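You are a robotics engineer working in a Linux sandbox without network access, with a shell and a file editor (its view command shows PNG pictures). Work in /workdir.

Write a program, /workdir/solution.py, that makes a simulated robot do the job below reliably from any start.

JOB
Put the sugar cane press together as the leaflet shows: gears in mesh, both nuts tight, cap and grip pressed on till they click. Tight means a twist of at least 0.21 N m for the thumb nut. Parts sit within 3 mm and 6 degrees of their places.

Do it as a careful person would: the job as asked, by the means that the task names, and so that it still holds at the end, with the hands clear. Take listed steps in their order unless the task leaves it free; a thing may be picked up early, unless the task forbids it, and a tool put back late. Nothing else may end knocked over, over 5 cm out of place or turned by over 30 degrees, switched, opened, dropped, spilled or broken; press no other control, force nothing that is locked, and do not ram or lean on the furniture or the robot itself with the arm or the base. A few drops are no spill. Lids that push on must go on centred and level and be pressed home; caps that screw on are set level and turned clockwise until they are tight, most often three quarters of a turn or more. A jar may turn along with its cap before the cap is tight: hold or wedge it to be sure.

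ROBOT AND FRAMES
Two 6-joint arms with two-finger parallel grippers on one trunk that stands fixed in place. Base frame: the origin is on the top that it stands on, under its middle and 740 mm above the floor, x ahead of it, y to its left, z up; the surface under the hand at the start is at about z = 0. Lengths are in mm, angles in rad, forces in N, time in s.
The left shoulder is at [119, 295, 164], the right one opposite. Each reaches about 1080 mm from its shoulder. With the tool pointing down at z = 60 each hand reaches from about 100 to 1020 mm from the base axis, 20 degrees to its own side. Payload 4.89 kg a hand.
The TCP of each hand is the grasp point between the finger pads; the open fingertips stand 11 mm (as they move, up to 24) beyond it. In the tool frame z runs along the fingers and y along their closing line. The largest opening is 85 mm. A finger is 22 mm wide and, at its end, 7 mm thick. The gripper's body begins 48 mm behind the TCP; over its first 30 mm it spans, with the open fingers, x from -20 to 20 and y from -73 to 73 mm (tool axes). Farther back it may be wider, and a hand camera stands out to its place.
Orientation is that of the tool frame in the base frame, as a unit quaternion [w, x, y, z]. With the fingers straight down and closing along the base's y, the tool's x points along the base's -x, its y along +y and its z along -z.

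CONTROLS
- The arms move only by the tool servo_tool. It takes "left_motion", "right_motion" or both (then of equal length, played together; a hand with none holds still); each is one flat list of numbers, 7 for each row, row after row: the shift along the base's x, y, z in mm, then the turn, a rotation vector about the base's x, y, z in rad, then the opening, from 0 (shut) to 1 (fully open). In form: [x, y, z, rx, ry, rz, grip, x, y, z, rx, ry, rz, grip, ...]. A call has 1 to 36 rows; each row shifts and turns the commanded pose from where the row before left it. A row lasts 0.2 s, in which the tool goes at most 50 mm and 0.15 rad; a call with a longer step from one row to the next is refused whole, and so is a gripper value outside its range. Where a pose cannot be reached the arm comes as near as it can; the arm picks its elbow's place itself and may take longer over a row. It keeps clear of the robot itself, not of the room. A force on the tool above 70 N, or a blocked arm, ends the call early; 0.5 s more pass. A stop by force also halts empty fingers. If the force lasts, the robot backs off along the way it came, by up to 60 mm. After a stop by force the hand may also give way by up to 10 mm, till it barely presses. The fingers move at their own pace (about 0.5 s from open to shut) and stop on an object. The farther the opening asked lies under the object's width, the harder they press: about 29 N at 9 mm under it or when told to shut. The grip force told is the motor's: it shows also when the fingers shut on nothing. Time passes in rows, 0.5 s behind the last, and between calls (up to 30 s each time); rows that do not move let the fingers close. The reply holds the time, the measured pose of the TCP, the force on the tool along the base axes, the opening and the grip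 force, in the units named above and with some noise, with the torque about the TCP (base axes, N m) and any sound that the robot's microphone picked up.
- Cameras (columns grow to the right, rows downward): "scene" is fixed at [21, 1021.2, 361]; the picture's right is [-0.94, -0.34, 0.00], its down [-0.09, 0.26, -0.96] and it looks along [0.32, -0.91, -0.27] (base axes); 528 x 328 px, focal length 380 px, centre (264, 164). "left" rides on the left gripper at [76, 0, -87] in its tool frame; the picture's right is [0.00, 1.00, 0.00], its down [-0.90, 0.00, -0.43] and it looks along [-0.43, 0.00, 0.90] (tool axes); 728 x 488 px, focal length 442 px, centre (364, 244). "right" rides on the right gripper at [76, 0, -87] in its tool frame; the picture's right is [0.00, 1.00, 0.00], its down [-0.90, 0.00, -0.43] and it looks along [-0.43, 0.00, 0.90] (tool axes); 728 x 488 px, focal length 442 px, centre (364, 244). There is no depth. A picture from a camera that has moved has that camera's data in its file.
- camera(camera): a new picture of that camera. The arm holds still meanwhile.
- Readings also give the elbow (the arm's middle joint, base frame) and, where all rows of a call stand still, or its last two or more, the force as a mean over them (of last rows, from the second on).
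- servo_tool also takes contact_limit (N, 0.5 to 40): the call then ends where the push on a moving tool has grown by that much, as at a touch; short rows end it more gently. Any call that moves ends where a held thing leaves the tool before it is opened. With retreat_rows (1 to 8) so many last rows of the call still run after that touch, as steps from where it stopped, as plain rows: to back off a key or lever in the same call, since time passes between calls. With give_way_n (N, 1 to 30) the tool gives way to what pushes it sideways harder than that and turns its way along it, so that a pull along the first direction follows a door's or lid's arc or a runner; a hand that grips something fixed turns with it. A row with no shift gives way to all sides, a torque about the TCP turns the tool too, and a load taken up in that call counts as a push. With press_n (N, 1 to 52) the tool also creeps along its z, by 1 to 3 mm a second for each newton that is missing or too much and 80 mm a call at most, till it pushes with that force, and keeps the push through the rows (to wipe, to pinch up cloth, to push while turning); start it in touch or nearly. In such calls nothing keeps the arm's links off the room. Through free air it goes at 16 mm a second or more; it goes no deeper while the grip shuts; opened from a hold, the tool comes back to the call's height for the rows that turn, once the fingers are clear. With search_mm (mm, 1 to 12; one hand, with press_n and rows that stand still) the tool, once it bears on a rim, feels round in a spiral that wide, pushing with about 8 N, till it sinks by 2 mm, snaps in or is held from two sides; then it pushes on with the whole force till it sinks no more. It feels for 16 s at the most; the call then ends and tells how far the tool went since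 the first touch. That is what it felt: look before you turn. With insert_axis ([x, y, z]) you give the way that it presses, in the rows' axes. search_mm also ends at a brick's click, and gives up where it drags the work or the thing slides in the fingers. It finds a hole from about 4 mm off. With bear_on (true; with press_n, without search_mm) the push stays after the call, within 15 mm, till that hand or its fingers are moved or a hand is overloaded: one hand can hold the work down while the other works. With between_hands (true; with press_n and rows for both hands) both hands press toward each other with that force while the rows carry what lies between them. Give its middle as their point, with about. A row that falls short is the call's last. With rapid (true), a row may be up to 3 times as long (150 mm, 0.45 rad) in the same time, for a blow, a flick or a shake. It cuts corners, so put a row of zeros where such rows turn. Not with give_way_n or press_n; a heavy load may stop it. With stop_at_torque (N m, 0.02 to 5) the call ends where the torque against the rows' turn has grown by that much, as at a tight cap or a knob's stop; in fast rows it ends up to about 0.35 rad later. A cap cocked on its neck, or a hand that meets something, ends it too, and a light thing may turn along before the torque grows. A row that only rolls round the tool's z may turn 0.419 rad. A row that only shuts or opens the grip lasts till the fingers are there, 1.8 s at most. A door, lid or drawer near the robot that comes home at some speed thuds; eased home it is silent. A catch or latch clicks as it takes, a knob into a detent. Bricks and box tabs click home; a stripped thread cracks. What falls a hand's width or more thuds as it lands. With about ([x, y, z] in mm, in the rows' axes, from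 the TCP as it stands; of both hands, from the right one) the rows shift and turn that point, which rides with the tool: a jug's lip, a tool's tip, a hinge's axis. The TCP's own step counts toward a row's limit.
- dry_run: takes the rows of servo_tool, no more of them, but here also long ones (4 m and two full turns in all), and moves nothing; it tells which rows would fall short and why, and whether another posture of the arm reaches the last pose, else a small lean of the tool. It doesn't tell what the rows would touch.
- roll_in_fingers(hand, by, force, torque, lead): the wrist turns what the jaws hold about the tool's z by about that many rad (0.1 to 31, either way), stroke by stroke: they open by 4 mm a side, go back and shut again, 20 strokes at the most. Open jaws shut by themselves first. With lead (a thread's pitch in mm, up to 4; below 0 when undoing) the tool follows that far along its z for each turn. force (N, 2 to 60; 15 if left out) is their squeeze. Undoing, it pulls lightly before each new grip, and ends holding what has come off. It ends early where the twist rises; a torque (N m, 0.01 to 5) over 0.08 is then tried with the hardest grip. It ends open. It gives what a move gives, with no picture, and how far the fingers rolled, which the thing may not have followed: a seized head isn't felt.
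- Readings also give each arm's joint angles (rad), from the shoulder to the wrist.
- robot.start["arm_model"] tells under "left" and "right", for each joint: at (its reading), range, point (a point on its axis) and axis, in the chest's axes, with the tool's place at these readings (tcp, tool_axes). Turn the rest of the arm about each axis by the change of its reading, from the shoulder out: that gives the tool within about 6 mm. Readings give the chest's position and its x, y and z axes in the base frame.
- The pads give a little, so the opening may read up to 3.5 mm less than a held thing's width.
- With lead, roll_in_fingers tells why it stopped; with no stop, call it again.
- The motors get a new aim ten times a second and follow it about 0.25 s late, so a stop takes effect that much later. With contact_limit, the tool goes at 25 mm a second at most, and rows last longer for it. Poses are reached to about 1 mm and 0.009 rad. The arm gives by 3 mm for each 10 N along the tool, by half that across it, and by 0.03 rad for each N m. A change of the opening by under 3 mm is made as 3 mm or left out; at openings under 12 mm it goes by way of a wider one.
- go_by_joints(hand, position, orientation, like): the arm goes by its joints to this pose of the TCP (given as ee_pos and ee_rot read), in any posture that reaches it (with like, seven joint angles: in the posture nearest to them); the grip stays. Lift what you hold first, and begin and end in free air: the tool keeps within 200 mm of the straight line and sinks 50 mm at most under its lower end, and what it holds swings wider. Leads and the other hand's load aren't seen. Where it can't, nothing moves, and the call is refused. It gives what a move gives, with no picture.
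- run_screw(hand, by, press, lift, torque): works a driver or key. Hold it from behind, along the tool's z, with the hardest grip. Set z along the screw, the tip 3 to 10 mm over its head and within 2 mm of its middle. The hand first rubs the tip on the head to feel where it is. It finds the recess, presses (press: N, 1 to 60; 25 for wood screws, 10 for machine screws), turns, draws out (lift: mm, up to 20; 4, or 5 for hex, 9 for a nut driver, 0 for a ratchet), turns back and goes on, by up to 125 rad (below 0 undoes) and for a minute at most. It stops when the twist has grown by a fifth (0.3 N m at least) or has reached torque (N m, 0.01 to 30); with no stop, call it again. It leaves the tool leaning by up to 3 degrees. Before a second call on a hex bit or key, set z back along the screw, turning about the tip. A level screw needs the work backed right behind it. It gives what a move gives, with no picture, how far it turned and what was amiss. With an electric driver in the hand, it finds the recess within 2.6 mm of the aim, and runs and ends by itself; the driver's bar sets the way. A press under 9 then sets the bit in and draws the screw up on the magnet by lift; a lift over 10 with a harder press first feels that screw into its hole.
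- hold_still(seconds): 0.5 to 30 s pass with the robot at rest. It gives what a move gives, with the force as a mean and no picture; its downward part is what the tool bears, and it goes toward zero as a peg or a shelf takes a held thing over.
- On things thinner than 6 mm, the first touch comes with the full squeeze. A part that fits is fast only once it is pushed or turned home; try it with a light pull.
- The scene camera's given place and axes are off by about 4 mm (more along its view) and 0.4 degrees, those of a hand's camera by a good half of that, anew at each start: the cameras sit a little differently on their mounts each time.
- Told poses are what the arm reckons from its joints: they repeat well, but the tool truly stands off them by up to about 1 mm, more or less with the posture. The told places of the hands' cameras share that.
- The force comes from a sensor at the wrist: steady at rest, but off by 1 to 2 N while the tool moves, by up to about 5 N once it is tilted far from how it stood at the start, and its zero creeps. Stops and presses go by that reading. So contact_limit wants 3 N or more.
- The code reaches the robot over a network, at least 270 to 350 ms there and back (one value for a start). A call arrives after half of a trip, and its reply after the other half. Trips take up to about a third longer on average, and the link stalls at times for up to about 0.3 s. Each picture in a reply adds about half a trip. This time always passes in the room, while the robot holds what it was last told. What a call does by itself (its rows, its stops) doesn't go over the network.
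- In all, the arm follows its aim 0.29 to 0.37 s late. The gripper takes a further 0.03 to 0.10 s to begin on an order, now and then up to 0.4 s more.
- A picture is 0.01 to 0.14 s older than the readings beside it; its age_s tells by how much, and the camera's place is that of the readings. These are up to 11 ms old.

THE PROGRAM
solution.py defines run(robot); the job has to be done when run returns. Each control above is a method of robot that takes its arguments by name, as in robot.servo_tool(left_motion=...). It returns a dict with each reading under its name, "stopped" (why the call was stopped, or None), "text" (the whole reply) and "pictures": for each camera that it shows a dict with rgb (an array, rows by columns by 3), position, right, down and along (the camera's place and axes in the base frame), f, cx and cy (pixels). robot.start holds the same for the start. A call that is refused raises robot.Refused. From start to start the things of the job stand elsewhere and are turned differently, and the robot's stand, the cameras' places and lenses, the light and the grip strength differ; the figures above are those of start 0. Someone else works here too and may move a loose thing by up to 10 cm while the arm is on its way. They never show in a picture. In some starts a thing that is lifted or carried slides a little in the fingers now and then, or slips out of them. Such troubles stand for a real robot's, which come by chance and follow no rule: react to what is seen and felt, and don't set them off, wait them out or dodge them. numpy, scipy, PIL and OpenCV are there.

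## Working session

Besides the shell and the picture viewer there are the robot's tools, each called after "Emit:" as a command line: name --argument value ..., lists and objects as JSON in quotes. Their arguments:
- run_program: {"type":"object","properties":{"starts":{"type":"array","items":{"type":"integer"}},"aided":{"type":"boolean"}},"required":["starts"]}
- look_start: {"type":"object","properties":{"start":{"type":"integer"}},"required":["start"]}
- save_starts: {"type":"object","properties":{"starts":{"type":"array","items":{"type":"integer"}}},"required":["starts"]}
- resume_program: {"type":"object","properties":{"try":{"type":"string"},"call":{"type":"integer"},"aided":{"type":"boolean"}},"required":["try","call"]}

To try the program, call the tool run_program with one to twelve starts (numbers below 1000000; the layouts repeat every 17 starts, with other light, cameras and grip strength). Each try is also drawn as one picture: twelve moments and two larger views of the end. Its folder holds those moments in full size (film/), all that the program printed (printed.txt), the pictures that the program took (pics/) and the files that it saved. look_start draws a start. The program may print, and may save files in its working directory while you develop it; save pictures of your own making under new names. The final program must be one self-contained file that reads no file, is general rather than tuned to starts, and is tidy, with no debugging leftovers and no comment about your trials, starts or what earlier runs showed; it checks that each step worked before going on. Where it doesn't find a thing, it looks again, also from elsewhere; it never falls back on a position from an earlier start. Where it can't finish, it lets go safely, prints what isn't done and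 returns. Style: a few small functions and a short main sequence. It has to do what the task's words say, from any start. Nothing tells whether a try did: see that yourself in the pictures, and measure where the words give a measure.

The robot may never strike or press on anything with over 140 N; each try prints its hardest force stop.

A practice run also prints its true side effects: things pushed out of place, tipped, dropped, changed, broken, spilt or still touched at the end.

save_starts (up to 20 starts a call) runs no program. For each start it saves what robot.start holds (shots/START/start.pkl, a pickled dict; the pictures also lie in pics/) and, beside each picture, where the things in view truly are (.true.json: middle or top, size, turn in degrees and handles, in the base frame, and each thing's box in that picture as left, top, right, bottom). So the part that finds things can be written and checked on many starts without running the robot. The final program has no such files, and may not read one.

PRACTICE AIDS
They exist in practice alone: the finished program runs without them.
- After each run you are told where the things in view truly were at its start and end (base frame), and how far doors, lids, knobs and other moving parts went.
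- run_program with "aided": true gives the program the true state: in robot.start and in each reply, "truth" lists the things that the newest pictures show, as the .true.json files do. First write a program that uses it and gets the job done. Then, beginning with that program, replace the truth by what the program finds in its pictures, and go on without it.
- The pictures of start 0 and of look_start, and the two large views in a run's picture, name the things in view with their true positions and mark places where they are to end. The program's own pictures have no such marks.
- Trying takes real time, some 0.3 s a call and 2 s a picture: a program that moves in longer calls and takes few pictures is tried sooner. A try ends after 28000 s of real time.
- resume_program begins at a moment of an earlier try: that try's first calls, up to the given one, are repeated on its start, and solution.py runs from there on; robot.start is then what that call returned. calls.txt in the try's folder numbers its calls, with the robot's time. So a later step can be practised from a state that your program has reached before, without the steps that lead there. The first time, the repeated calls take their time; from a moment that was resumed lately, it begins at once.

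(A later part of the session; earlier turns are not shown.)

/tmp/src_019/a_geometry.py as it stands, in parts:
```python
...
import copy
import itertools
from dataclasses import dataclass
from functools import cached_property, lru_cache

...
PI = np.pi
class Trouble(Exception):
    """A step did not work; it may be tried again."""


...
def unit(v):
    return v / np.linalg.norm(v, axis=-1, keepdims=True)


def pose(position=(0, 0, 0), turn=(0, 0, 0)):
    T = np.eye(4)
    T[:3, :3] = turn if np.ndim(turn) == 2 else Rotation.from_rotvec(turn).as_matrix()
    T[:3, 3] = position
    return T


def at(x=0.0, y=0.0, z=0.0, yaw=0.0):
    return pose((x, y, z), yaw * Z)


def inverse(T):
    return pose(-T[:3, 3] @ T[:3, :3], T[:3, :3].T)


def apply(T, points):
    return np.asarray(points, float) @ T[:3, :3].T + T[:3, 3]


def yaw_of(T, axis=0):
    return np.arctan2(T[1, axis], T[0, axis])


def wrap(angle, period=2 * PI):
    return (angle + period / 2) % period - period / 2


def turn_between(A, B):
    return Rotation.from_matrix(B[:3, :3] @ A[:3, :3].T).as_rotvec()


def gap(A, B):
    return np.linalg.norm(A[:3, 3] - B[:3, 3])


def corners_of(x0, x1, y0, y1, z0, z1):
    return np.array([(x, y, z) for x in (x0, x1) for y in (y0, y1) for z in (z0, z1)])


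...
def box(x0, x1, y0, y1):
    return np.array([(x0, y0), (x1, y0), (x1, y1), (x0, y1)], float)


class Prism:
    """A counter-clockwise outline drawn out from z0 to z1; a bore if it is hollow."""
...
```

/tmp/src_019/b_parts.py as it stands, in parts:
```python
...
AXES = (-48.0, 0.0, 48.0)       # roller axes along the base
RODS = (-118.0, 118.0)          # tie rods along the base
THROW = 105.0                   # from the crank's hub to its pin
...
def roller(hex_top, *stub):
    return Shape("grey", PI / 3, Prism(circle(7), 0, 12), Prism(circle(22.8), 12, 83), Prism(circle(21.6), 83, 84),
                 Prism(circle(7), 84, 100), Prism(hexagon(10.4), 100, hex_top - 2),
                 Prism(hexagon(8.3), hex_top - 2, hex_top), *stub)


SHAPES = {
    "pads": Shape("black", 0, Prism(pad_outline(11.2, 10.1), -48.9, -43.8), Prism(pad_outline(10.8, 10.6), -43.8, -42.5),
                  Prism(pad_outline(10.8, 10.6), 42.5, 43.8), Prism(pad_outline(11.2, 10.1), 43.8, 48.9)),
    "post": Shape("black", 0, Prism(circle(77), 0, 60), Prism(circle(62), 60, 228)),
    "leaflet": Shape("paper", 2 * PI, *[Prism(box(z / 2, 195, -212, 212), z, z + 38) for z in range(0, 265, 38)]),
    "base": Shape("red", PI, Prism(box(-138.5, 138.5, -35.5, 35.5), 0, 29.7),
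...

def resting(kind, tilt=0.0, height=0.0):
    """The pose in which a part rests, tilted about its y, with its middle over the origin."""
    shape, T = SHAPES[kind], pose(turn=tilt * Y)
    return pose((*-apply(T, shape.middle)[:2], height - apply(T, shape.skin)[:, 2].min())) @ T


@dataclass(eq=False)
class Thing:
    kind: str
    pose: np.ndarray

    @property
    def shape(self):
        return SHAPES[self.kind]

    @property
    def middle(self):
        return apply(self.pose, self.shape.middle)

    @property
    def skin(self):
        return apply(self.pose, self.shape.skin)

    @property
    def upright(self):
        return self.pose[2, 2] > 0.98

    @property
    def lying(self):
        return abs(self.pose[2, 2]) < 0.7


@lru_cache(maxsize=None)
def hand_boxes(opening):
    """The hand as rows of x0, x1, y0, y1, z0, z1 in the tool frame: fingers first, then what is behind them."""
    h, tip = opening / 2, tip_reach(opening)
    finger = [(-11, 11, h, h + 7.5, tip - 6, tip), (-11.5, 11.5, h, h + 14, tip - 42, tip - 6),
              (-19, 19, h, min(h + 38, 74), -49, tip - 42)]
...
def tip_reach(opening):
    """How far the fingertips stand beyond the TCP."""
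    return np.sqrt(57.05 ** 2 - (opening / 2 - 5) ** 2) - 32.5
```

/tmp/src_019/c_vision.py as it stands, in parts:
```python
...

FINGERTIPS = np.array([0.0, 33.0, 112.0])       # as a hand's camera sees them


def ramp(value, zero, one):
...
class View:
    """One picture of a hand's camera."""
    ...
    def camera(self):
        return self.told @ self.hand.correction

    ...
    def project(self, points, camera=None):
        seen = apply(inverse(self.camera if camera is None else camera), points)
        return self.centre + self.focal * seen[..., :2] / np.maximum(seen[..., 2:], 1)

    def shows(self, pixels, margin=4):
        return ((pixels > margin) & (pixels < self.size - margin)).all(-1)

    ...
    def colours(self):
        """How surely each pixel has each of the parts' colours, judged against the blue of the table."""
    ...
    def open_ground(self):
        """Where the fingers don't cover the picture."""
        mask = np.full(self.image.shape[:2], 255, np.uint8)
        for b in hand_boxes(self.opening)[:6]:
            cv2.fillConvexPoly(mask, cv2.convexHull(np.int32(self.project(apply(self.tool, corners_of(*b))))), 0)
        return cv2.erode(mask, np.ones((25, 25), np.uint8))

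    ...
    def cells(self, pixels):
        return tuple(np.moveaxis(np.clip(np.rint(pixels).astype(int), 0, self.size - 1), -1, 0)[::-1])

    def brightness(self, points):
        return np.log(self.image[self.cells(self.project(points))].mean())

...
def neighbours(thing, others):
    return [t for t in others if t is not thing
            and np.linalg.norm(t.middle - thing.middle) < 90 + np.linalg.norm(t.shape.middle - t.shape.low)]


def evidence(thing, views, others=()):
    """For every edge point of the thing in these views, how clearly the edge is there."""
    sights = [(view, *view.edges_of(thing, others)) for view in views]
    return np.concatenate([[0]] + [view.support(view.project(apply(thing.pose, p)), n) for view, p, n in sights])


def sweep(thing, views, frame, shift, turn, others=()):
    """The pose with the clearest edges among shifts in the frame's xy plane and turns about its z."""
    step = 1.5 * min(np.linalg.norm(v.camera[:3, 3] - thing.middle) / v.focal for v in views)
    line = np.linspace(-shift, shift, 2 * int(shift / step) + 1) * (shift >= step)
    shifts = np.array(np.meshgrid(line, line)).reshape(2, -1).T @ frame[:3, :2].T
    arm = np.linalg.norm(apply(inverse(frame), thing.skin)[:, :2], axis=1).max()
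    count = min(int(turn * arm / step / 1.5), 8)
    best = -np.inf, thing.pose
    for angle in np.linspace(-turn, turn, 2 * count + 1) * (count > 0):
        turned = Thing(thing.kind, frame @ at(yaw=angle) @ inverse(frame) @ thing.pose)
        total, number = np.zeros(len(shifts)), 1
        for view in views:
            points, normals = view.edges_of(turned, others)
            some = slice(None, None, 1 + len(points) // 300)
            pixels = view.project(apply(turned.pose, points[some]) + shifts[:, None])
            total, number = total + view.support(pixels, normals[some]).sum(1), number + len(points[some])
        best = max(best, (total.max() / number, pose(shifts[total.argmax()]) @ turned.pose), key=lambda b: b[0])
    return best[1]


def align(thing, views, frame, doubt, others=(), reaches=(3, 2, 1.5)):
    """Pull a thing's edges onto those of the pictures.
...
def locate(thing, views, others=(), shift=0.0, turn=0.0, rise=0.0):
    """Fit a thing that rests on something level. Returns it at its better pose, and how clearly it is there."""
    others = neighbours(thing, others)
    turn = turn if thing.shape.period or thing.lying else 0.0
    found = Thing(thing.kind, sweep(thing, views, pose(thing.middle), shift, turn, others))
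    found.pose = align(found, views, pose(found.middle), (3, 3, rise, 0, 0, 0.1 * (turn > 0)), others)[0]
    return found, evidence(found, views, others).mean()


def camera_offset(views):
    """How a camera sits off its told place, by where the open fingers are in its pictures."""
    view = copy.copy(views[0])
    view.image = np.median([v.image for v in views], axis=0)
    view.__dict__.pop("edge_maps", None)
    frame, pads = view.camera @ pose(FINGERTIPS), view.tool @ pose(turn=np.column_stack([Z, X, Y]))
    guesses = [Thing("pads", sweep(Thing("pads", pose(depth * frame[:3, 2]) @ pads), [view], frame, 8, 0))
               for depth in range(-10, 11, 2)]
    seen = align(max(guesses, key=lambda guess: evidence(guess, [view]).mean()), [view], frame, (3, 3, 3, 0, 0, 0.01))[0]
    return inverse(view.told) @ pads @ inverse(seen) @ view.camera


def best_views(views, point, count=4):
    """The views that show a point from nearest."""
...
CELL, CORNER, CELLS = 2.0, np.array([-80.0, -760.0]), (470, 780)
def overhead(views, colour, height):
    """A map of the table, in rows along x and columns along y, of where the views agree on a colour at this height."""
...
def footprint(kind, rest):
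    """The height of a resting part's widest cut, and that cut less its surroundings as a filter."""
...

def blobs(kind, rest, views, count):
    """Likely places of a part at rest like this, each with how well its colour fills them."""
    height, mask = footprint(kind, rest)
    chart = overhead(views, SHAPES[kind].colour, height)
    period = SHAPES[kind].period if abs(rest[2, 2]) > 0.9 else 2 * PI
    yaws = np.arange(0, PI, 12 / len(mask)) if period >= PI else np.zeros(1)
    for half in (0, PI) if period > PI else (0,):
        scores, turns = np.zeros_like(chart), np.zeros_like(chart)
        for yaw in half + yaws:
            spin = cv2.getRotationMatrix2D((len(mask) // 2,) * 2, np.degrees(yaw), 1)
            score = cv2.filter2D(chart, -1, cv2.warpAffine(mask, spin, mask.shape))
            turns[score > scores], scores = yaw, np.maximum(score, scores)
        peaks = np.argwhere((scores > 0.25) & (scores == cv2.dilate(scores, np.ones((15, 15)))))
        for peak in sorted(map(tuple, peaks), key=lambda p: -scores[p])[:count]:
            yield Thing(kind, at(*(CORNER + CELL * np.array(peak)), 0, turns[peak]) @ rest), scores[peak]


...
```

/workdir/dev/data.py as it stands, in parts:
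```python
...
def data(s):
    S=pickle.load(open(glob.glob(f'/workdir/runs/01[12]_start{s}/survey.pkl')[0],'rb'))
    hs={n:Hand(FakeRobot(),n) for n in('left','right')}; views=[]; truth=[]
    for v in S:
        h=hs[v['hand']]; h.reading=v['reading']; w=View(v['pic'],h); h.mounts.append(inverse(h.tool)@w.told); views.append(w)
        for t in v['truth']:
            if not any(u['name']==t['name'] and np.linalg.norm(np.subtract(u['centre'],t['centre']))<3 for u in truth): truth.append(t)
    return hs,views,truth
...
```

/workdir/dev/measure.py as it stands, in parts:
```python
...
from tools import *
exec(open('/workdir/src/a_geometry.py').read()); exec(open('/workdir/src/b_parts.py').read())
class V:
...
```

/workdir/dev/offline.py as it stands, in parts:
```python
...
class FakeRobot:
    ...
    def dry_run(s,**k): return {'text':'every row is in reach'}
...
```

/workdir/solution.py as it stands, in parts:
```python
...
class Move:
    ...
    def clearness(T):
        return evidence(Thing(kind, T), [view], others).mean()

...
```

View /workdir/pics/m.png

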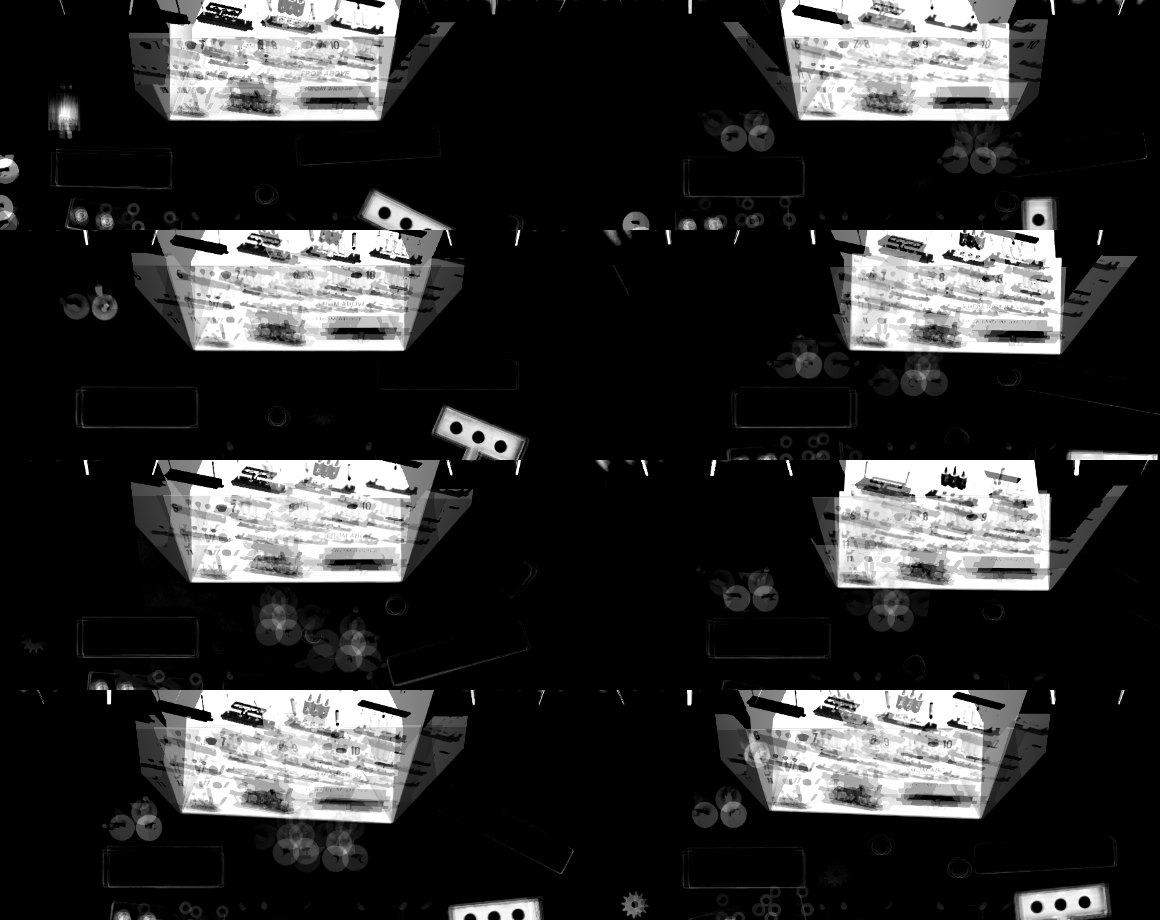

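```bash
cd /workdir; python3 - <<'E'
import re
def sub(path, old, new, count=1):
    s=open(path).read(); assert old in s,(path,old); open(path,'w').write(s.replace(old,new,count))
A='src/a_geometry.py'
sub(A,'import itertools\n','import itertools\nfrom collections import deque\n')
sub(A,'''    """A step did not work; it may be tried again."""
''','''    """Something did not work and may be tried again; place is where to look first."""

    def __init__(self, message, place=None):
        super().__init__(message)
        self.place = place
''')
sub(A,'''def corners_of(''','''def tilt_between(A, B):
    return np.arccos(np.clip(A[:3, 2] @ B[:3, 2], -1, 1))


def corners_of(''')
B='src/b_parts.py'
sub(B,'''*[Prism(box(z / 2, 195, -212, 212), z, z + 38) for z in range(0, 265, 38)]),''','''Prism(box(0, 195, -212, 212), 0, 10)),''')
s=open(B).read()
i,j=s.index('def resting('),s.index('@dataclass(eq=False)')
s=s[:i].rstrip()+'''
# What the arms keep clear of at the back: the leaflet's slanting page and the wall behind it.
SHAPES["leaflet"].skin = np.vstack([np.mgrid[-212:213:8, 0:270:8].reshape(2, -1).T @ [Y, Z + X / 2],
                                    np.mgrid[215:216, -900:900:20, 0:700:20].reshape(3, -1).T])

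# How the parts may lie about, as turns from the way they stand in the press.
STANDING, LYING, UPSIDE_DOWN = 0 * Y, PI / 2 * Y, PI * Y
RESTS = {**dict.fromkeys(SHAPES, (STANDING,)),
         **dict.fromkeys(("side roller", "drive roller", "spacer"), (STANDING, LYING)),
         **dict.fromkeys(("nut", "cap", "grip"), (STANDING, LYING, UPSIDE_DOWN)),
         "bushing": (STANDING, 1.16 * Y, UPSIDE_DOWN),
         "crank": (STANDING, PI / 2 * X, -PI / 2 * X, 3.4 * Y),
         "pan": (STANDING, UPSIDE_DOWN)}


def resting(kind, turn=STANDING, height=0.0):
    """The pose in which a part rests at this height, with its middle over the origin."""
    shape, T = SHAPES[kind], pose(turn=turn)
    return pose((*-apply(T, shape.middle)[:2], height - apply(T, shape.skin)[:, 2].min())) @ T


'''+s[j:]
s=s.replace('''    @property
    def upright(self):''','''    @property
    def bottom(self):
        return self.skin[:, 2].min()

    @property
    def upright(self):''')
s=s.replace('''        return abs(self.pose[2, 2]) < 0.7
''','''        return abs(self.pose[2, 2]) < 0.7

    def turned_over(self):
        """The same part in the same place, end for end."""
        heart = self.skin.mean(0)
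        T = pose(heart, PI * (Z if self.lying else self.pose[:3, 1])) @ pose(-heart) @ self.pose
        return Thing(self.kind, at(z=self.bottom - Thing(self.kind, T).bottom) @ T)
''')
s+='''

def lowest_tip(tool, opening):
    return min(apply(tool, corners_of(*b))[:, 2].min() for b in hand_boxes(round(opening))[[0, 3]])
'''
open(B,'w').write(s)

C='src/c_vision.py'
s=open(C).read()
s=s.replace('''def sweep(''','''def clearness(thing, views, others=()):
    support = evidence(thing, views, others)
    return support.sum() / (len(support) + 15)


def filling(thing, views):
    """How much of the thing the pictures show in its colour."""
    shares = [[0]]
    for view in views:
        pixels = view.project(thing.skin)
        pixels = pixels[view.shows(pixels) & (view.open_ground[view.cells(pixels)] > 0)]
        shares.append(view.colours[thing.shape.colour][view.cells(pixels)])
    return np.concatenate(shares).mean() / 255


def sweep(''')
s=s.replace('''    return found, evidence(found, views, others).mean()
''','''    return found, clearness(found, views, others)


def locate_freely(thing, views, others=()):
    """Fit a thing that may lean any way."""
    found, others, keyed = Thing(thing.kind, thing.pose), neighbours(thing, others), thing.shape.period > 2
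    for (shift, turn), axis in itertools.product(((6, 0.4), (3, 0.2), (2, 0.1)), (1, 2, 0)):
        frame = pose(found.middle, np.roll(found.pose[:3, :3], axis, axis=1))
        found.pose = sweep(found, views, frame, shift, turn * (keyed or axis > 0), others)
    found.pose = align(found, views, frame, (2, 2, 2, 0.05, 0.05, 0.05 * keyed), others)[0]
    return found, clearness(found, views, others)
''')
s=s.replace("evidence(guess, [view]).mean()","clearness(guess, [view])")
s=s[:s.index('def blobs(')]+'''def match(chart, mask, yaws):
    """Poses at which a turned filter fits a map, with their scores, the best first."""
    scores, turns = np.zeros_like(chart), np.zeros_like(chart)
    for yaw in yaws:
        spin = cv2.getRotationMatrix2D((len(mask) // 2,) * 2, np.degrees(yaw), 1)
        score = cv2.filter2D(chart, -1, cv2.warpAffine(mask, spin, mask.shape))
        turns[score > scores], scores = yaw, np.maximum(score, scores)
    peaks = map(tuple, np.argwhere((scores > 0.2) & (scores == cv2.dilate(scores, np.ones((11, 11))))))
    return [(at(*(CORNER + CELL * np.array(p)), 0, turns[p]), scores[p]) for p in sorted(peaks, key=lambda p: -scores[p])]


def blobs(kind, rest, views):
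    """Lists of likely places, by its colour, of a part at rest like this: one list for each way round."""
    height, mask = footprint(kind, rest)
    chart = overhead([view for view in views if view.camera[2, 3] > height + 80], SHAPES[kind].colour, height)
    period = SHAPES[kind].period if abs(rest[2, 2]) > 0.9 else 2 * PI
    yaws = np.arange(0, PI, min(12 / len(mask), 0.3)) if period >= PI else np.zeros(1)
    return [(Thing(kind, T @ rest) for T, _ in match(chart, mask, half + yaws)) for half in (0, PI)[:1 + (period > PI)]]


def find_leaflet(views):
    """The leaflet, by the bright lower edge of its page."""
    mask = np.zeros((221, 221), np.float32)
    mask[106:110, 5:216], mask[111:115, 5:216] = -1 / 844, 1 / 844
    places = match(overhead(views, "paper", 0), mask, np.arange(-0.12, 0.13, 0.015))
    if not places:
        raise Trouble("the leaflet was not found")
    return Thing("leaflet", places[0][0])


def overlaps(thing, others):
    """Whether a thing would stand inside one of the others."""
    def inside(a, b):
        points = apply(inverse(b.pose), a.middle + 0.8 * (a.skin - a.middle))
        return b.shape.holds(points).mean() > 0.2 or np.linalg.norm(a.middle - b.middle) < 9

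    return any(inside(thing, other) or inside(other, thing) for other in neighbours(thing, others))


def supported(thing, others):
    """Whether a thing rests on the table or touches one of the others."""
    touched = (cKDTree(other.skin).query(thing.skin)[0].min() < 5 for other in neighbours(thing, others))
    return -4 < thing.bottom and (thing.bottom < 4 or any(touched))


def find(kind, views, known, count=1, heights=(0,), hints=(), leaning=False):
    """The count clearest parts of a kind that are none of the known things, resting at these heights or near a hint."""
    def possible(thing):
        return best_views(views, thing.middle) and supported(thing, known) and not overlaps(thing, known)

    def rated(thing, fit, **options):
        near = best_views(views, thing.middle)
        thing, clear = fit(thing, near, known, **options)
        return clear * filling(thing, near) * bool(possible(thing)), thing

    guesses = [hint for hint in hints if possible(hint)]
    for turn, height in itertools.product(RESTS[kind], heights):
        for places in blobs(kind, resting(kind, turn, height), views):
            guesses += itertools.islice(filter(possible, places), count + (1 if height else 2))
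    fits = [rated(guess, locate, shift=5, turn=turn_doubt(guess), rise=1.5 * leaning) for guess in guesses]
    for _, thing in sorted(fits, key=lambda fit: -fit[0])[:(count + 3) * leaning]:
        rating, thing = rated(thing, locate_freely)
        fits.append((LEAN_ODDS * rating, thing))
    found = []
    for rating, thing in sorted(fits, key=lambda fit: -fit[0]):
        if rating > 0.12 and len(found) < count and not overlaps(thing, found):
            found.append(thing)
    return found


def turn_doubt(thing):
    return PI / 12 if thing.kind == "gear" else 0.15 if thing.lying or thing.shape.period > 2 else 0.0


def pick_out_drive(rollers, views, known, surely):
    """Name the roller with the longest shaft the drive roller, if that is surely among them or clearly longer."""
    def longer(roller):
        near, others = best_views(views, roller.middle, 5), neighbours(roller, known)
        drive, side = (evidence(Thing(kind, roller.pose), near, others) - 0.3 for kind in ("drive roller", "side roller"))
        return drive.sum() - side.sum()

    if rollers and (surely or max(map(longer, rollers)) > 0):
        max(rollers, key=longer).kind = "drive roller"


def darker_end_first(grip, views):
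    """A lying grip, turned so that it begins at the darker end, which has the hole."""
    top = grip.shape.high[0] * Z
    halves = [apply(grip.pose, np.outer(31 + side * np.arange(4, 17, 2), Z)) + top for side in (-1, 1)]
    first, second = (sum(view.brightness(half) for view in views) for half in halves)
    return grip if first < second else grip.turned_over()


def examine(part, views, others):
    """How a part turns out to lie when seen from near by, and how clearly it is there."""
    hexagon_up = "roller" in part.kind and part.upright
    guesses = [part, part.turned_over()][:1 + (len(RESTS[part.kind]) > 2 or "roller" in part.kind and part.lying)]
    fits = [locate(guess, views, others, shift=4, turn=PI / 6 if hexagon_up else 0.08, rise=1) for guess in guesses]
    seen, clear = max(fits, key=lambda fit: fit[1])
    if clear < 0.5 or not seen.upright:
        leaning, clearer = locate_freely(seen, views, others)
        if LEAN_ODDS * clearer > clear:
            seen, clear = leaning, clearer
    return darker_end_first(seen, views) if seen.kind == "grip" and seen.lying else seen, clear
'''
s=s.replace('''FINGERTIPS = np.array([0.0, 33.0, 112.0])       # as a hand's camera sees them
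''','''FINGERTIPS = np.array([0.0, 33.0, 112.0])       # as a hand's camera sees them
LEAN_ODDS = 0.85                                # a leaning fit has to be this much clearer than a level one
''')
open(C,'w').write(s)
E
cat > src/d_arms.py <<'E'


# ---------------------------------------------------------------- the arms

DOWN = pose(turn=PI * Y)
STROKE = 85.0
WRIST, SIDESTEP, KNUCKLE, UPPER_ARM, FOREARM = 242.0, 134.0, 100.0, 425.0, 392.0


class Hand:
    """One arm with its gripper, its camera and the part that it holds (posed in the tool frame)."""

    def __init__(self, robot, name):
        self.robot, self.name, self.side = robot, name, 1 if name == "left" else -1
        self.shoulder = np.add(robot.start["chest position"], robot.start["arm_model"][name]["point"][0])
        self.reading, self.heard, self.grip = robot.start, "", 1.0
        self.load, self.origin = None, None
        self.correction, self.mounts, self.base = np.eye(4), [], None

    def read(self, what):
        return np.array(self.reading[f"{self.name}_{what}"])

    @property
    def tool(self):
        return pose(self.read("ee_pos"), Rotation.from_quat(np.roll(self.read("ee_rot"), -1)).as_matrix())

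    @property
    def opening(self):
        return float(self.read("opening"))

    @property
    def mount(self):
        mean = np.mean(self.mounts, axis=0)
        return pose(mean[:3, 3], Rotation.from_matrix(mean[:3, :3]).as_matrix())

    @property
    def held(self):
        return Thing(self.load.kind, self.tool @ self.load.pose)

    def look(self):
        view = View(self.robot.camera(camera=self.name)["pictures"][self.name], self)
        self.mounts.append(inverse(self.tool) @ view.told)
        return view

    def roll_axes(self, wrist, z):
        """The normal of the arm's plane, and the tool's x and y when the last joint is at zero."""
        x, y, _ = wrist - self.shoulder
        bearing = np.arctan2(y, x) + self.side * np.arcsin(min(1.0, SIDESTEP / np.hypot(x, y)))
        normal = np.array([-np.sin(bearing), np.cos(bearing), 0])
        outward = unit(np.cross(z, normal))
        return normal, -outward, np.cross(outward, z)

    def posture(self, tool):
        """The wrist's radius and bearing from the shoulder, the tool's height, its lean outward and across, and its roll."""
        z = tool[:3, 2]
        wrist = tool[:3, 3] - WRIST * z
        _, x0, y0 = self.roll_axes(wrist, z)
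        x, y, _ = wrist - self.shoulder
        radius, roll = np.hypot(x, y), np.arctan2(tool[:3, 0] @ y0, tool[:3, 0] @ x0)
        return np.array([radius, np.arctan2(y, x), tool[2, 3], z @ (x, y, 0) / radius, z @ (-y, x, 0) / radius, roll])

    def tool_at(self, posture):
        radius, bearing, height, outward, across, roll = posture
        x, y = np.cos(bearing), np.sin(bearing)
        z = np.array([outward * x - across * y, outward * y + across * x, -np.sqrt(max(0, 1 - outward ** 2 - across ** 2))])
        wrist = np.array([self.shoulder[0] + radius * x, self.shoulder[1] + radius * y, height - WRIST * z[2]])
        return pose(wrist + WRIST * z, np.column_stack([*self.roll_axes(wrist, z)[1:], z])) @ at(yaw=roll)

    def links(self, tool):
        """The arm as rods (end, end, radius), and whether the tool is within its easy reach."""
        z = tool[:3, 2]
        wrist = tool[:3, 3] - WRIST * z
        radius, *_, roll = self.posture(tool)
        normal, x0, _ = self.roll_axes(wrist, z)
        inward, knuckle = -self.side * normal, wrist + KNUCKLE * x0
        span = knuckle - SIDESTEP * inward - self.shoulder
        length = np.linalg.norm(span)
        lift = np.arccos(np.clip((UPPER_ARM ** 2 + length ** 2 - FOREARM ** 2) / (2 * UPPER_ARM * length), -1, 1))
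        elbow = self.shoulder + Rotation.from_rotvec(-lift * normal).apply(span * UPPER_ARM / length)
        housing = self.shoulder + SIDESTEP * inward
        rods = [(self.shoulder, housing + 10 * inward, 62), (housing, elbow + SIDESTEP * inward, 55),
                (elbow, self.shoulder + span, 45), (self.shoulder + span, knuckle, 50), (knuckle, wrist, 50),
                (wrist, tool[:3, 3] - 135 * z, 42)]
        return rods, radius > 275 and abs(roll) < 2.8 and abs(z @ normal) < 0.8 and 165 < length < 790

    def path(self, *stops, pace=45.0):
        """Poses through the stops that swing round the shoulder, in steps that the arm takes in a row."""
        poses = [stops[0]]
        for start, end in zip(stops, stops[1:]):
            a, b = self.posture(start), self.posture(end)
            count = 1 + int(max(gap(start, end) / pace, np.linalg.norm(turn_between(start, end)) / 0.135))
            while True:
                leg = [self.tool_at(p) for p in np.linspace(a, b, count + 1)]
                if all(gap(A, B) < 45 and np.linalg.norm(turn_between(A, B)) < 0.14 for A, B in zip(leg, leg[1:])):
                    break
                count += 1 + count // 8
            poses += leg[1:]
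        return poses

    def motion(self, poses):
        rows = [(*(B[:3, 3] - A[:3, 3]), *turn_between(A, B), self.grip) for A, B in zip(poses, poses[1:])]
        return {f"{self.name}_motion": np.ravel(rows).tolist()}

    def reaches(self, poses):
        some = poses[:-1:1 + len(poses) // 34] + poses[-1:]
        try:
            return "every row is in reach" in self.robot.dry_run(**self.motion(some))["text"]
        except self.robot.Refused:
            return False

    def follow(self, poses, **options):
        """Move through the poses, the first being the present one. Returns why the move ended early, if it did."""
        poses = poses + poses[-1:]
        for k in range(0, len(poses) - 1, 36):
            self.reading = self.robot.servo_tool(**self.motion(poses[k:k + 37]), **options)
            self.heard += str(self.reading.get("heard", ""))
            if self.load and (self.opening < 5 or "left the tool" in self.reading["text"]):
                kind, self.load = self.load.kind, None
                raise Trouble(f"the {kind} has slipped out of the fingers", self.tool[:3, 3])
            if self.reading["stopped"] or gap(self.tool, poses[:k + 37][-1]) > 6:
                return self.reading["stopped"] or "out of reach"

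    def move(self, tool, pace=45.0, **options):
        return self.follow(self.path(self.tool, tool, pace=pace), **options)

    def rise(self, by, **options):
        return self.move(at(z=by) @ self.tool, **options)

    def settle(self, tool, tips=((0, 0, 0),)):
        """Come as near to a pose as the arm can, judged by how far off sideways these points of the tool frame are."""
        for attempt in range(6):
            if np.abs(apply(tool, tips) - apply(self.tool, tips))[:, :2].max() < 0.25 + 0.05 * attempt and gap(tool, self.tool) < 1:
                return
            self.move(tool, contact_limit=8)

    def open_to(self, width):
        self.grip = float(np.clip(width / STROKE, 0, 1))
        self.follow([self.tool] * 2)


class Space:
    """The room that some things and the table leave for one hand."""
    HEIGHTS = (170, 215, 265, 330, 110, 50, 0)      # at which to cross the table, the preferred ones first

    def __init__(self, hand, things):
        points = np.vstack([thing.skin for thing in things])
        self.hand, self.points, self.eases = hand, cKDTree(points), {}
        self.tall = cKDTree(points[(points[:, 2] > 40) & (np.hypot(*(points - hand.shoulder).T[:2]) > 90)])

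    def room(self, tool, opening, load=None):
        """How far the fingers, the rest of the hand with its load, and the arm stay from everything."""
        boxes = hand_boxes(round(opening))
        low, high = boxes[:, ::2], boxes[:, 1::2]
        local = apply(inverse(tool), self.points.data[self.points.query_ball_point(apply(tool, (20, 0, -55)), 145)])
        local = local[((local > low.min(0) - 25) & (local < high.max(0) + 25)).all(1), None]
        gaps = np.linalg.norm(local - np.clip(local, low, high), axis=2).min(0, initial=25)
        gaps = np.minimum(gaps, tool[2, 3] + np.minimum(low * tool[2, :3], high * tool[2, :3]).sum(1))
        body = gaps[[2, 5, 6, 7, 8]].min()
        if load:
            skin = apply(tool, load.skin[::3])
            body = min(body, skin[:, 2].min(), self.points.query(skin, distance_upper_bound=25)[0].min())
        arm = [self.tall.query(np.linspace(a, b, 12), distance_upper_bound=100)[0].min() - radius
               for a, b, radius in self.hand.links(tool)[0]]
        return np.array([gaps[[0, 1, 3, 4]].min(), body, min(arm)])

    def ease(self, tool, opening):
        """How comfortably the hand stands at a pose; minus infinity where it can't."""
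        key = (opening, *np.round(tool[:3].ravel(), 2))
        if key not in self.eases:
            able = tool[2, 2] < -0.45 and self.hand.side * tool[1, 3] > -230 and self.hand.links(tool)[1]
            least = (self.room(tool, opening) / (1.5, 6, 8)).min() if able else 0
            self.eases[key] = min(least, 5) - 0.1 * abs(self.hand.posture(tool)[5]) - 3 * (1 + tool[2, 2]) if least > 1 else -np.inf
        return self.eases[key]

    def ways(self, start, end, opening, load=None):
        """Paths up, across and down that leave room, the better ones first."""
        def lifted(T, height):
            lowest = min(lowest_tip(T, opening), apply(T, load.skin)[:, 2].min() if load else np.inf)
            return at(z=max(0.0, height - lowest)) @ T

        def way(A, B):
            return self.hand.path(start, A, B, pace=30 if load else 45) + self.hand.path(B, end, pace=20)[1:]

        tight, tried = [], []
        for height in self.HEIGHTS if np.hypot(*(start - end)[:2, 3]) > 60 else sorted(self.HEIGHTS):
            above = lifted(start, height), lifted(end, height)
            if not any(np.allclose(above, other) for other in tried):
                tried.append(above)
                least = min(self.room(T, opening, load).min() for T in self.hand.path(*above, pace=20))
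                if least > 18:
                    yield way(*above)
                elif least > 5:
                    tight.append((least, above))
        yield from (way(*above) for _, above in sorted(tight, key=lambda option: -option[0]))
E
cat > src/e_bench.py <<'E'


# ---------------------------------------------------------------- the bench

# Where the left hand looks at the table from, as x, y, z and pitch; mirrored for the right hand.
LOOKOUTS = ((450, 330, 395, 0.3), (300, 290, 395, 0.3), (290, 300, 230, 0.9), (260, 70, 230, 0.9),
            (300, 60, 395, 0.3), (450, 60, 395, 0.3), (605, 100, 395, 0.3), (605, 380, 395, 0.3))
STOCK = {"plate": 1, "holder": 1, "rack": 1, "pan": 1, "crank": 1, "side roller": 3, "gear": 3, "spacer": 2,
         "washer": 2, "grip": 1, "bushing": 3, "cap": 1, "nut": 2}
ON_RACK = {"spacer": (0, 8), "washer": (0, 17)}     # heights at which these may stand
LEVELS = (0, 8, 18, 31, 116, 129, 147)              # heights at which a fallen part may have come to rest


def family(kind):
    return kind.split()[-1]


class Bench:
    """The two hands and what is known to stand on the table."""

    def __init__(self, robot):
        self.robot, self.hands = robot, [Hand(robot, "left"), Hand(robot, "right")]
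        self.fixed = [Thing("post", at(*place[:2])) for place in [np.zeros(2)] + [hand.shoulder for hand in self.hands]]
        self.built, self.loose = [], []
        self.glances = deque(maxlen=10)     # close pictures taken since anything was last touched
        self.tried = []                     # grasps already tried in the present step

    @property
    def things(self):
        return self.fixed + self.built + self.loose

    def way_to(self, hand, tool, then=()):
        """The best way to a pose that the arm can follow, also on through further poses, or None."""
        ways = Space(hand, self.things).ways(hand.tool, tool, hand.opening, hand.load)
        return next((way for way in ways if hand.reaches(way + list(then))), None)

    def travel(self, hand, tool, way=None):
        way = way or self.way_to(hand, tool)
        stopped = hand.follow(way) if way else "no free way"
        if stopped:
            raise Trouble(f"the {hand.name} hand did not get where it was sent ({stopped})", tool[:3, 3])

    def park(self, hand):
        rest = at(500, 430 * hand.side, 410) @ DOWN
        if gap(hand.tool, rest) > 10:
            self.travel(hand, rest)

    def use(self, hand):
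        """Clear the way for a hand."""
        for other in self.hands:
            if other is not hand:
                self.park(other)

    def look_from(self, hand, tools):
        """Pictures from those of the poses that the hand can get to."""
        views = []
        for tool in tools:
            way = self.way_to(hand, tool)
            if way:
                self.travel(hand, tool, way)
                views.append(hand.look())
        return views

    def inspect(self, hand, tool):
        """Two pictures of what lies before the fingers: one with the tool rolled aside, one from this pose."""
        space = Space(hand, self.things)
        rolled = (tool @ at(yaw=roll) for roll in np.copysign(1, hand.posture(tool)[5]) * np.array([-1.5, 1.5, -1, 1, -0.5, 0.5]))
        aside = next((T for T in rolled if abs(hand.posture(T)[5]) < 2.8 and space.room(T, hand.opening).min() > 10
                      and self.way_to(hand, T, hand.path(T, tool))), at(z=30) @ tool)
        views = self.look_from(hand, [aside])
        self.travel(hand, tool)
        views.append(hand.look())
        self.glances += views
        return views

    def look_about(self, place):
        """Pictures of the ground round a place, from four sides."""
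        hand = self.hands[int(place[1] < 0)]
        self.use(hand)
        radius, bearing, *_ = hand.posture(pose(place) @ DOWN)
        tools = [hand.tool_at((np.clip(radius, 300, 660), bearing, 235, 0, 0, roll)) for roll in (-2.4, -0.8, 0.8, 2.4)]
        self.glances += self.look_from(hand, tools)

    def survey(self, shift=0.0):
        """Pictures of the whole table from both hands."""
        views = []
        for hand in self.hands:
            self.use(hand)
            hand.open_to(STROKE)
            views += self.look_from(hand, [pose((x, (y + shift) * hand.side, z), pitch * Y) @ DOWN for x, y, z, pitch in LOOKOUTS])
        return views

    def take_stock(self, views, wanted="", hints=()):
        """Find everything that isn't built in yet; the wanted kind of part is sought on top of other things too."""
        hints, self.loose = self.loose + list(hints), []
        for kind in sorted(STOCK, key=lambda kind: family(kind) == wanted):
            count = STOCK[kind] - sum(family(thing.kind) == family(kind) for thing in self.built)
            if count:
                sought = family(kind) == wanted
                known = [Thing(kind, hint.pose) for hint in hints if family(hint.kind) == family(kind)]
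                heights = LEVELS if sought else ON_RACK.get(kind, (0,))
                found = find(kind, views, self.things, count, heights, known, leaning=sought)
                if kind == "side roller" and all(thing.kind != "drive roller" for thing in self.built):
                    pick_out_drive(found, views, self.things, surely=len(found) == count)
                self.loose += [darker_end_first(t, best_views(views, t.middle)) if kind == "grip" and t.lying else t
                               for t in found]

    def calibrate(self, hand, views):
        """Learn how a hand's camera points, and where this arm finds the base, by looking at it from three sides."""
        self.use(hand)
        far = best_views([view for view in views if view.hand is hand], self.built[0].middle, 2)
        base = locate(self.built[0], far, shift=6, turn=0.03)[0]
        close = self.look_from(hand, [base.pose @ at(z=z, yaw=yaw) @ DOWN
                                      for z, yaw in ((230, 0), (230, PI), (230, PI / 2), (160, PI / 2))])
        seen, pointing = align(base, close + far, base.pose, (3, 3, 1, 0, 0, 0.02, 0, 0, 0, 0.01, 0.01, 0.002),
                               reaches=(6, 4, 3, 2, 1.5))
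        hand.correction, hand.base = hand.correction @ pointing, at(*seen[:2, 3], 0, yaw_of(seen))
        self.built[0].pose = hand.base
        if len(close) < 3 or clearness(Thing("base", seen), close) < 0.4:
            raise Trouble("the base was not seen clearly")
        return close

    def get_bearings(self, shift=0.0):
        """Look the table over, calibrate the cameras, and find the base and the parts."""
        self.fixed, self.built = self.fixed[:3], []
        for hand in self.hands:
            hand.correction = np.eye(4)
            hand.rise(410 - hand.tool[2, 3])
        for hand in sorted(self.hands, key=lambda hand: -hand.side * hand.tool[1, 3]):
            self.park(hand)
        views = self.survey(shift)
        for hand in self.hands:
            hand.correction = camera_offset([view for view in views if view.hand is hand])
        self.fixed.append(find_leaflet(views))
        self.built = find("base", views, self.fixed + find("plate", views, self.fixed))
        if not self.built:
            raise Trouble("the base was not found")
        if self.built[0].pose[1, 0] > 0:
            self.built[0].pose = self.built[0].pose @ at(yaw=PI)
        for hand in self.hands[::-1]:
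            views += self.calibrate(hand, views)
        self.take_stock(views)
E
cat > src/f_handling.py <<'E'


# ---------------------------------------------------------------- handling

PAD = 8.0               # from the fingertips back to the point on which a part is held
SLACK, NARROW = 14, 7   # how much wider than a part the fingers open: usually, and where it is crowded
ROUND = np.arange(24) * PI / 12
ACROSS = np.array([0, PI])
LEANS = np.arange(-4, 5) * PI / 12


@dataclass
class Hold:
    """A way to hold a part: its width there, turns about its z, and points (x, z) of it between the pads.

    The fingertips stay floor above the level on which it rests.
    """
    width: float
    turns: np.ndarray
    points: list
    floor: float = 2.5


HOLDS = {"pan": Hold(58.4, ACROSS, [(-29, 10.5), (29, 10.5)]), "plate": Hold(50, ACROSS, [(0, 10.5)]),
         "side roller": Hold(14, ROUND, [(0, 95)]), "drive roller": Hold(14, ROUND, [(0, 95)]),
         "spacer": Hold(20, ROUND, [(0, 70)]), "bushing": Hold(29, ROUND, [(0, 14)]),
         "washer": Hold(24, ROUND, [(0, 2)], floor=-6), "nut": Hold(27.6, ROUND, [(0, 11)]),
         "gear": Hold(53.3, ROUND[1::2], [(0, 11)]), "crank": Hold(29, ACROSS, [(14, 10.5)]),
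         "cap": Hold(20.6, ROUND, [(0, 11)]), "grip": Hold(25, ROUND, [(0, 43)])}
LYING_HOLDS = {"side roller": Hold(45.6, ROUND, [(0, 48), (0, 65)]), "drive roller": Hold(45.6, ROUND, [(0, 48), (0, 65)]),
               "spacer": Hold(20, ROUND, [(0, 44), (0, 64), (0, 24)]), "bushing": Hold(29, ROUND, [(0, 12)]),
               "nut": Hold(27.6, ROUND, [(0, 8.5)]), "cap": Hold(20.6, ROUND, [(0, 7)]),
               "grip": Hold(25, ROUND, [(0, 30), (0, 44)]), "crank": Hold(10, ROUND, [(THROW, 28)])}
UPSIDE_DOWN_HOLDS = {"bushing": Hold(20.2, ROUND, [(0, 3)], floor=5), "nut": Hold(27.6, ROUND, [(0, 7)]),
                     "cap": Hold(20.6, ROUND, [(0, 5)]), "grip": Hold(25, ROUND, [(0, 25)]),
                     "crank": Hold(27.2, ACROSS, [(50, 5)]), "pan": Hold(58.4, ACROSS, [(-29, 7), (29, 7)])}
FLAT_WASHER = Hold(24, ROUND, [(0, 7)], floor=-1)       # off the rack's ridges, the fingertips go right down


@dataclass
class Move:
    """A hand, the part that it takes and how, the tool's pose in that part's frame, and where the part is to go."""
    hand: Hand
    part: Thing
    hold: Hold
    opening: float
    grasp: np.ndarray
    goal: np.ndarray


def hold_for(part):
    if part.kind == "washer" and abs(part.bottom - 17) > 3:
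        return FLAT_WASHER
    holds = LYING_HOLDS if part.lying else UPSIDE_DOWN_HOLDS if part.pose[2, 2] < 0 else HOLDS
    return holds.get(part.kind, HOLDS[part.kind])


def grasps(part, hold, leans):
    """Tool poses that hold a part where it is, leaning about the line on which the fingers close."""
    floor = part.bottom + hold.floor
    for (x, z), turn, lean in itertools.product(hold.points, hold.turns, leans):
        across = part.pose[:3, :2] @ (-np.sin(turn), np.cos(turn))
        if abs(across[2]) < 0.45:
            ahead = part.pose[:3, :2] @ (np.cos(turn), np.sin(turn)) if part.upright else unit(np.cross(across, Z))
            spot = pose(apply(part.pose, (x, 0, z)), np.column_stack([ahead, across, np.cross(ahead, across)]))
            tool = spot @ pose(turn=lean * Y) @ DOWN @ at(z=PAD - tip_reach(hold.width))
            yield at(z=max(0.0, floor - lowest_tip(tool, hold.width))) @ tool


def moves(bench, hand, part, goals, leans, slack):
    """All ways in which a hand has room to take a part to one of the goals, each with its merit."""
    hold, space = hold_for(part), Space(hand, [thing for thing in bench.things if thing is not part])
    for tool in grasps(part, hold, leans):
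        grasp = inverse(part.pose) @ tool
        taking = space.ease(at(z=3 * (hold is FLAT_WASHER)) @ tool, hold.width + slack)
        repeats = sum(gap(tool, T) < 25 and np.linalg.norm(turn_between(tool, T)) < 0.4 for T in bench.tried)
        for goal in goals if taking > -np.inf else ():
            placing = space.ease(at(z=10) @ goal @ grasp, hold.width + SLACK)
            if placing > -np.inf:
                merit = min(taking, placing) + 0.3 * (taking + placing) + hand.side * tool[1, 3] / 1000 - 1.5 * repeats
                yield merit, Move(hand, part, hold, hold.width + slack, grasp, goal)


def workable(bench, move):
    """Whether the arm can follow the whole of a move."""
    hand, start, end = move.hand, move.part.pose @ move.grasp, move.goal @ move.grasp
    load, over = Thing(move.part.kind, inverse(move.grasp)), above(bench, move.part.kind, move.goal) @ move.grasp
    space = Space(hand, [thing for thing in bench.things if thing is not move.part])
    near = clear_of(move.part, start, move.opening)
    bench.use(hand)
    return any(bench.way_to(hand, near, hand.path(near, start) + way + hand.path(over, end))
               for way in itertools.islice(space.ways(start, over, move.hold.width, load), 3))


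def plan(bench, parts, goals_for, leans=(0,), slack=SLACK):
    """The best workable move of one of the parts to one of its goals, or None."""
    options = [option for part, hand in itertools.product(parts, bench.hands)
               for option in moves(bench, hand, part, goals_for(hand), leans, slack)]
    ranked = [move for _, move in sorted(options, key=lambda option: -option[0])]
    return next((move for move in ranked[:4] + ranked[4::1 + len(ranked) // 12] if workable(bench, move)), None)


def clear_of(thing, tool, opening):
    """The tool's pose raised till the fingertips are well above a thing."""
    return at(z=thing.skin[:, 2].max() + 22 - lowest_tip(tool, opening)) @ tool


def above(bench, kind, goal):
    """A part's goal, raised just clear of what stands there."""
    part, points = Thing(kind, goal), np.vstack([thing.skin for thing in bench.fixed + bench.built])
    under = cKDTree(part.skin[:, :2]).query(points[:, :2], distance_upper_bound=8)[0] < 8
    return at(z=points[under, 2].max(initial=part.bottom) + 14 - part.bottom) @ goal


def make_sure(bench, move):
    """Look at a part from near by, and suit the move to what is seen."""
    part, planned = move.part, move.part.pose
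    views = bench.inspect(move.hand, clear_of(part, planned @ move.grasp, move.opening))
    seen, clear = examine(part, views, [thing for thing in bench.things if thing is not part])
    spin = at(yaw=yaw_of(inverse(planned) @ seen.pose) if "roller" in part.kind and part.upright else 0.0)
    if part.kind == "gear":
        spin = max((at(), at(yaw=PI / 6)), key=lambda T: clearness(Thing("gear", seen.pose @ T), views))
        seen.pose = seen.pose @ spin
    part.pose, move.grasp, move.goal = seen.pose, inverse(spin) @ move.grasp, move.goal @ spin
    if clear < 0.3 or tilt_between(planned, seen.pose) > 0.25:
        raise Trouble(f"the {part.kind} does not lie as it seemed to", part.middle)
    if seen.upright and abs(seen.bottom - Thing(part.kind, planned).bottom) < 2:
        part.pose[2, 3] = (planned[2, 3] + seen.pose[2, 3]) / 2


def pick(bench, move):
    hand, part = move.hand, move.part
    hand.open_to(move.opening)
    make_sure(bench, move)
    tool = part.pose @ move.grasp
    bench.tried.append(tool)
    bench.glances.clear()
    hand.move(clear_of(part, tool, move.opening))
    if move.hold is FLAT_WASHER:
        hand.move(at(z=5) @ tool, contact_limit=8)
        hand.rise(-8, pace=1, contact_limit=4)
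    elif not hand.move(tool, contact_limit=8):
        hand.settle(tool)
    if gap(hand.tool, tool) > 4:
        raise Trouble(f"the fingers met something beside the {part.kind}", part.middle)
    hand.open_to(0)
    if not -4.5 < hand.opening - move.hold.width < 2.5:
        hand.open_to(move.opening)
        raise Trouble(f"the fingers missed the {part.kind}", part.middle)
    bench.loose.remove(part)
    inside, pinched = inverse(hand.tool) @ part.pose, apply(move.grasp, (0, 0, tip_reach(move.hold.width) - PAD))
    hand.origin, hand.load = part.pose, Thing(part.kind, at(y=-apply(inside, pinched)[1]) @ inside)


def check_load(bench, hand):
    """See how the part sits in the fingers now: most likely as it did or a little lower, else anyhow between the pads."""
    view, others = hand.look(), neighbours(hand.held, bench.built)
    kind, expected = hand.load.kind, view.tool @ hand.load.pose
    pads = view.tool @ at(z=tip_reach(hand.opening) - PAD) @ pose(turn=PI / 2 * X)

    def clear(T):
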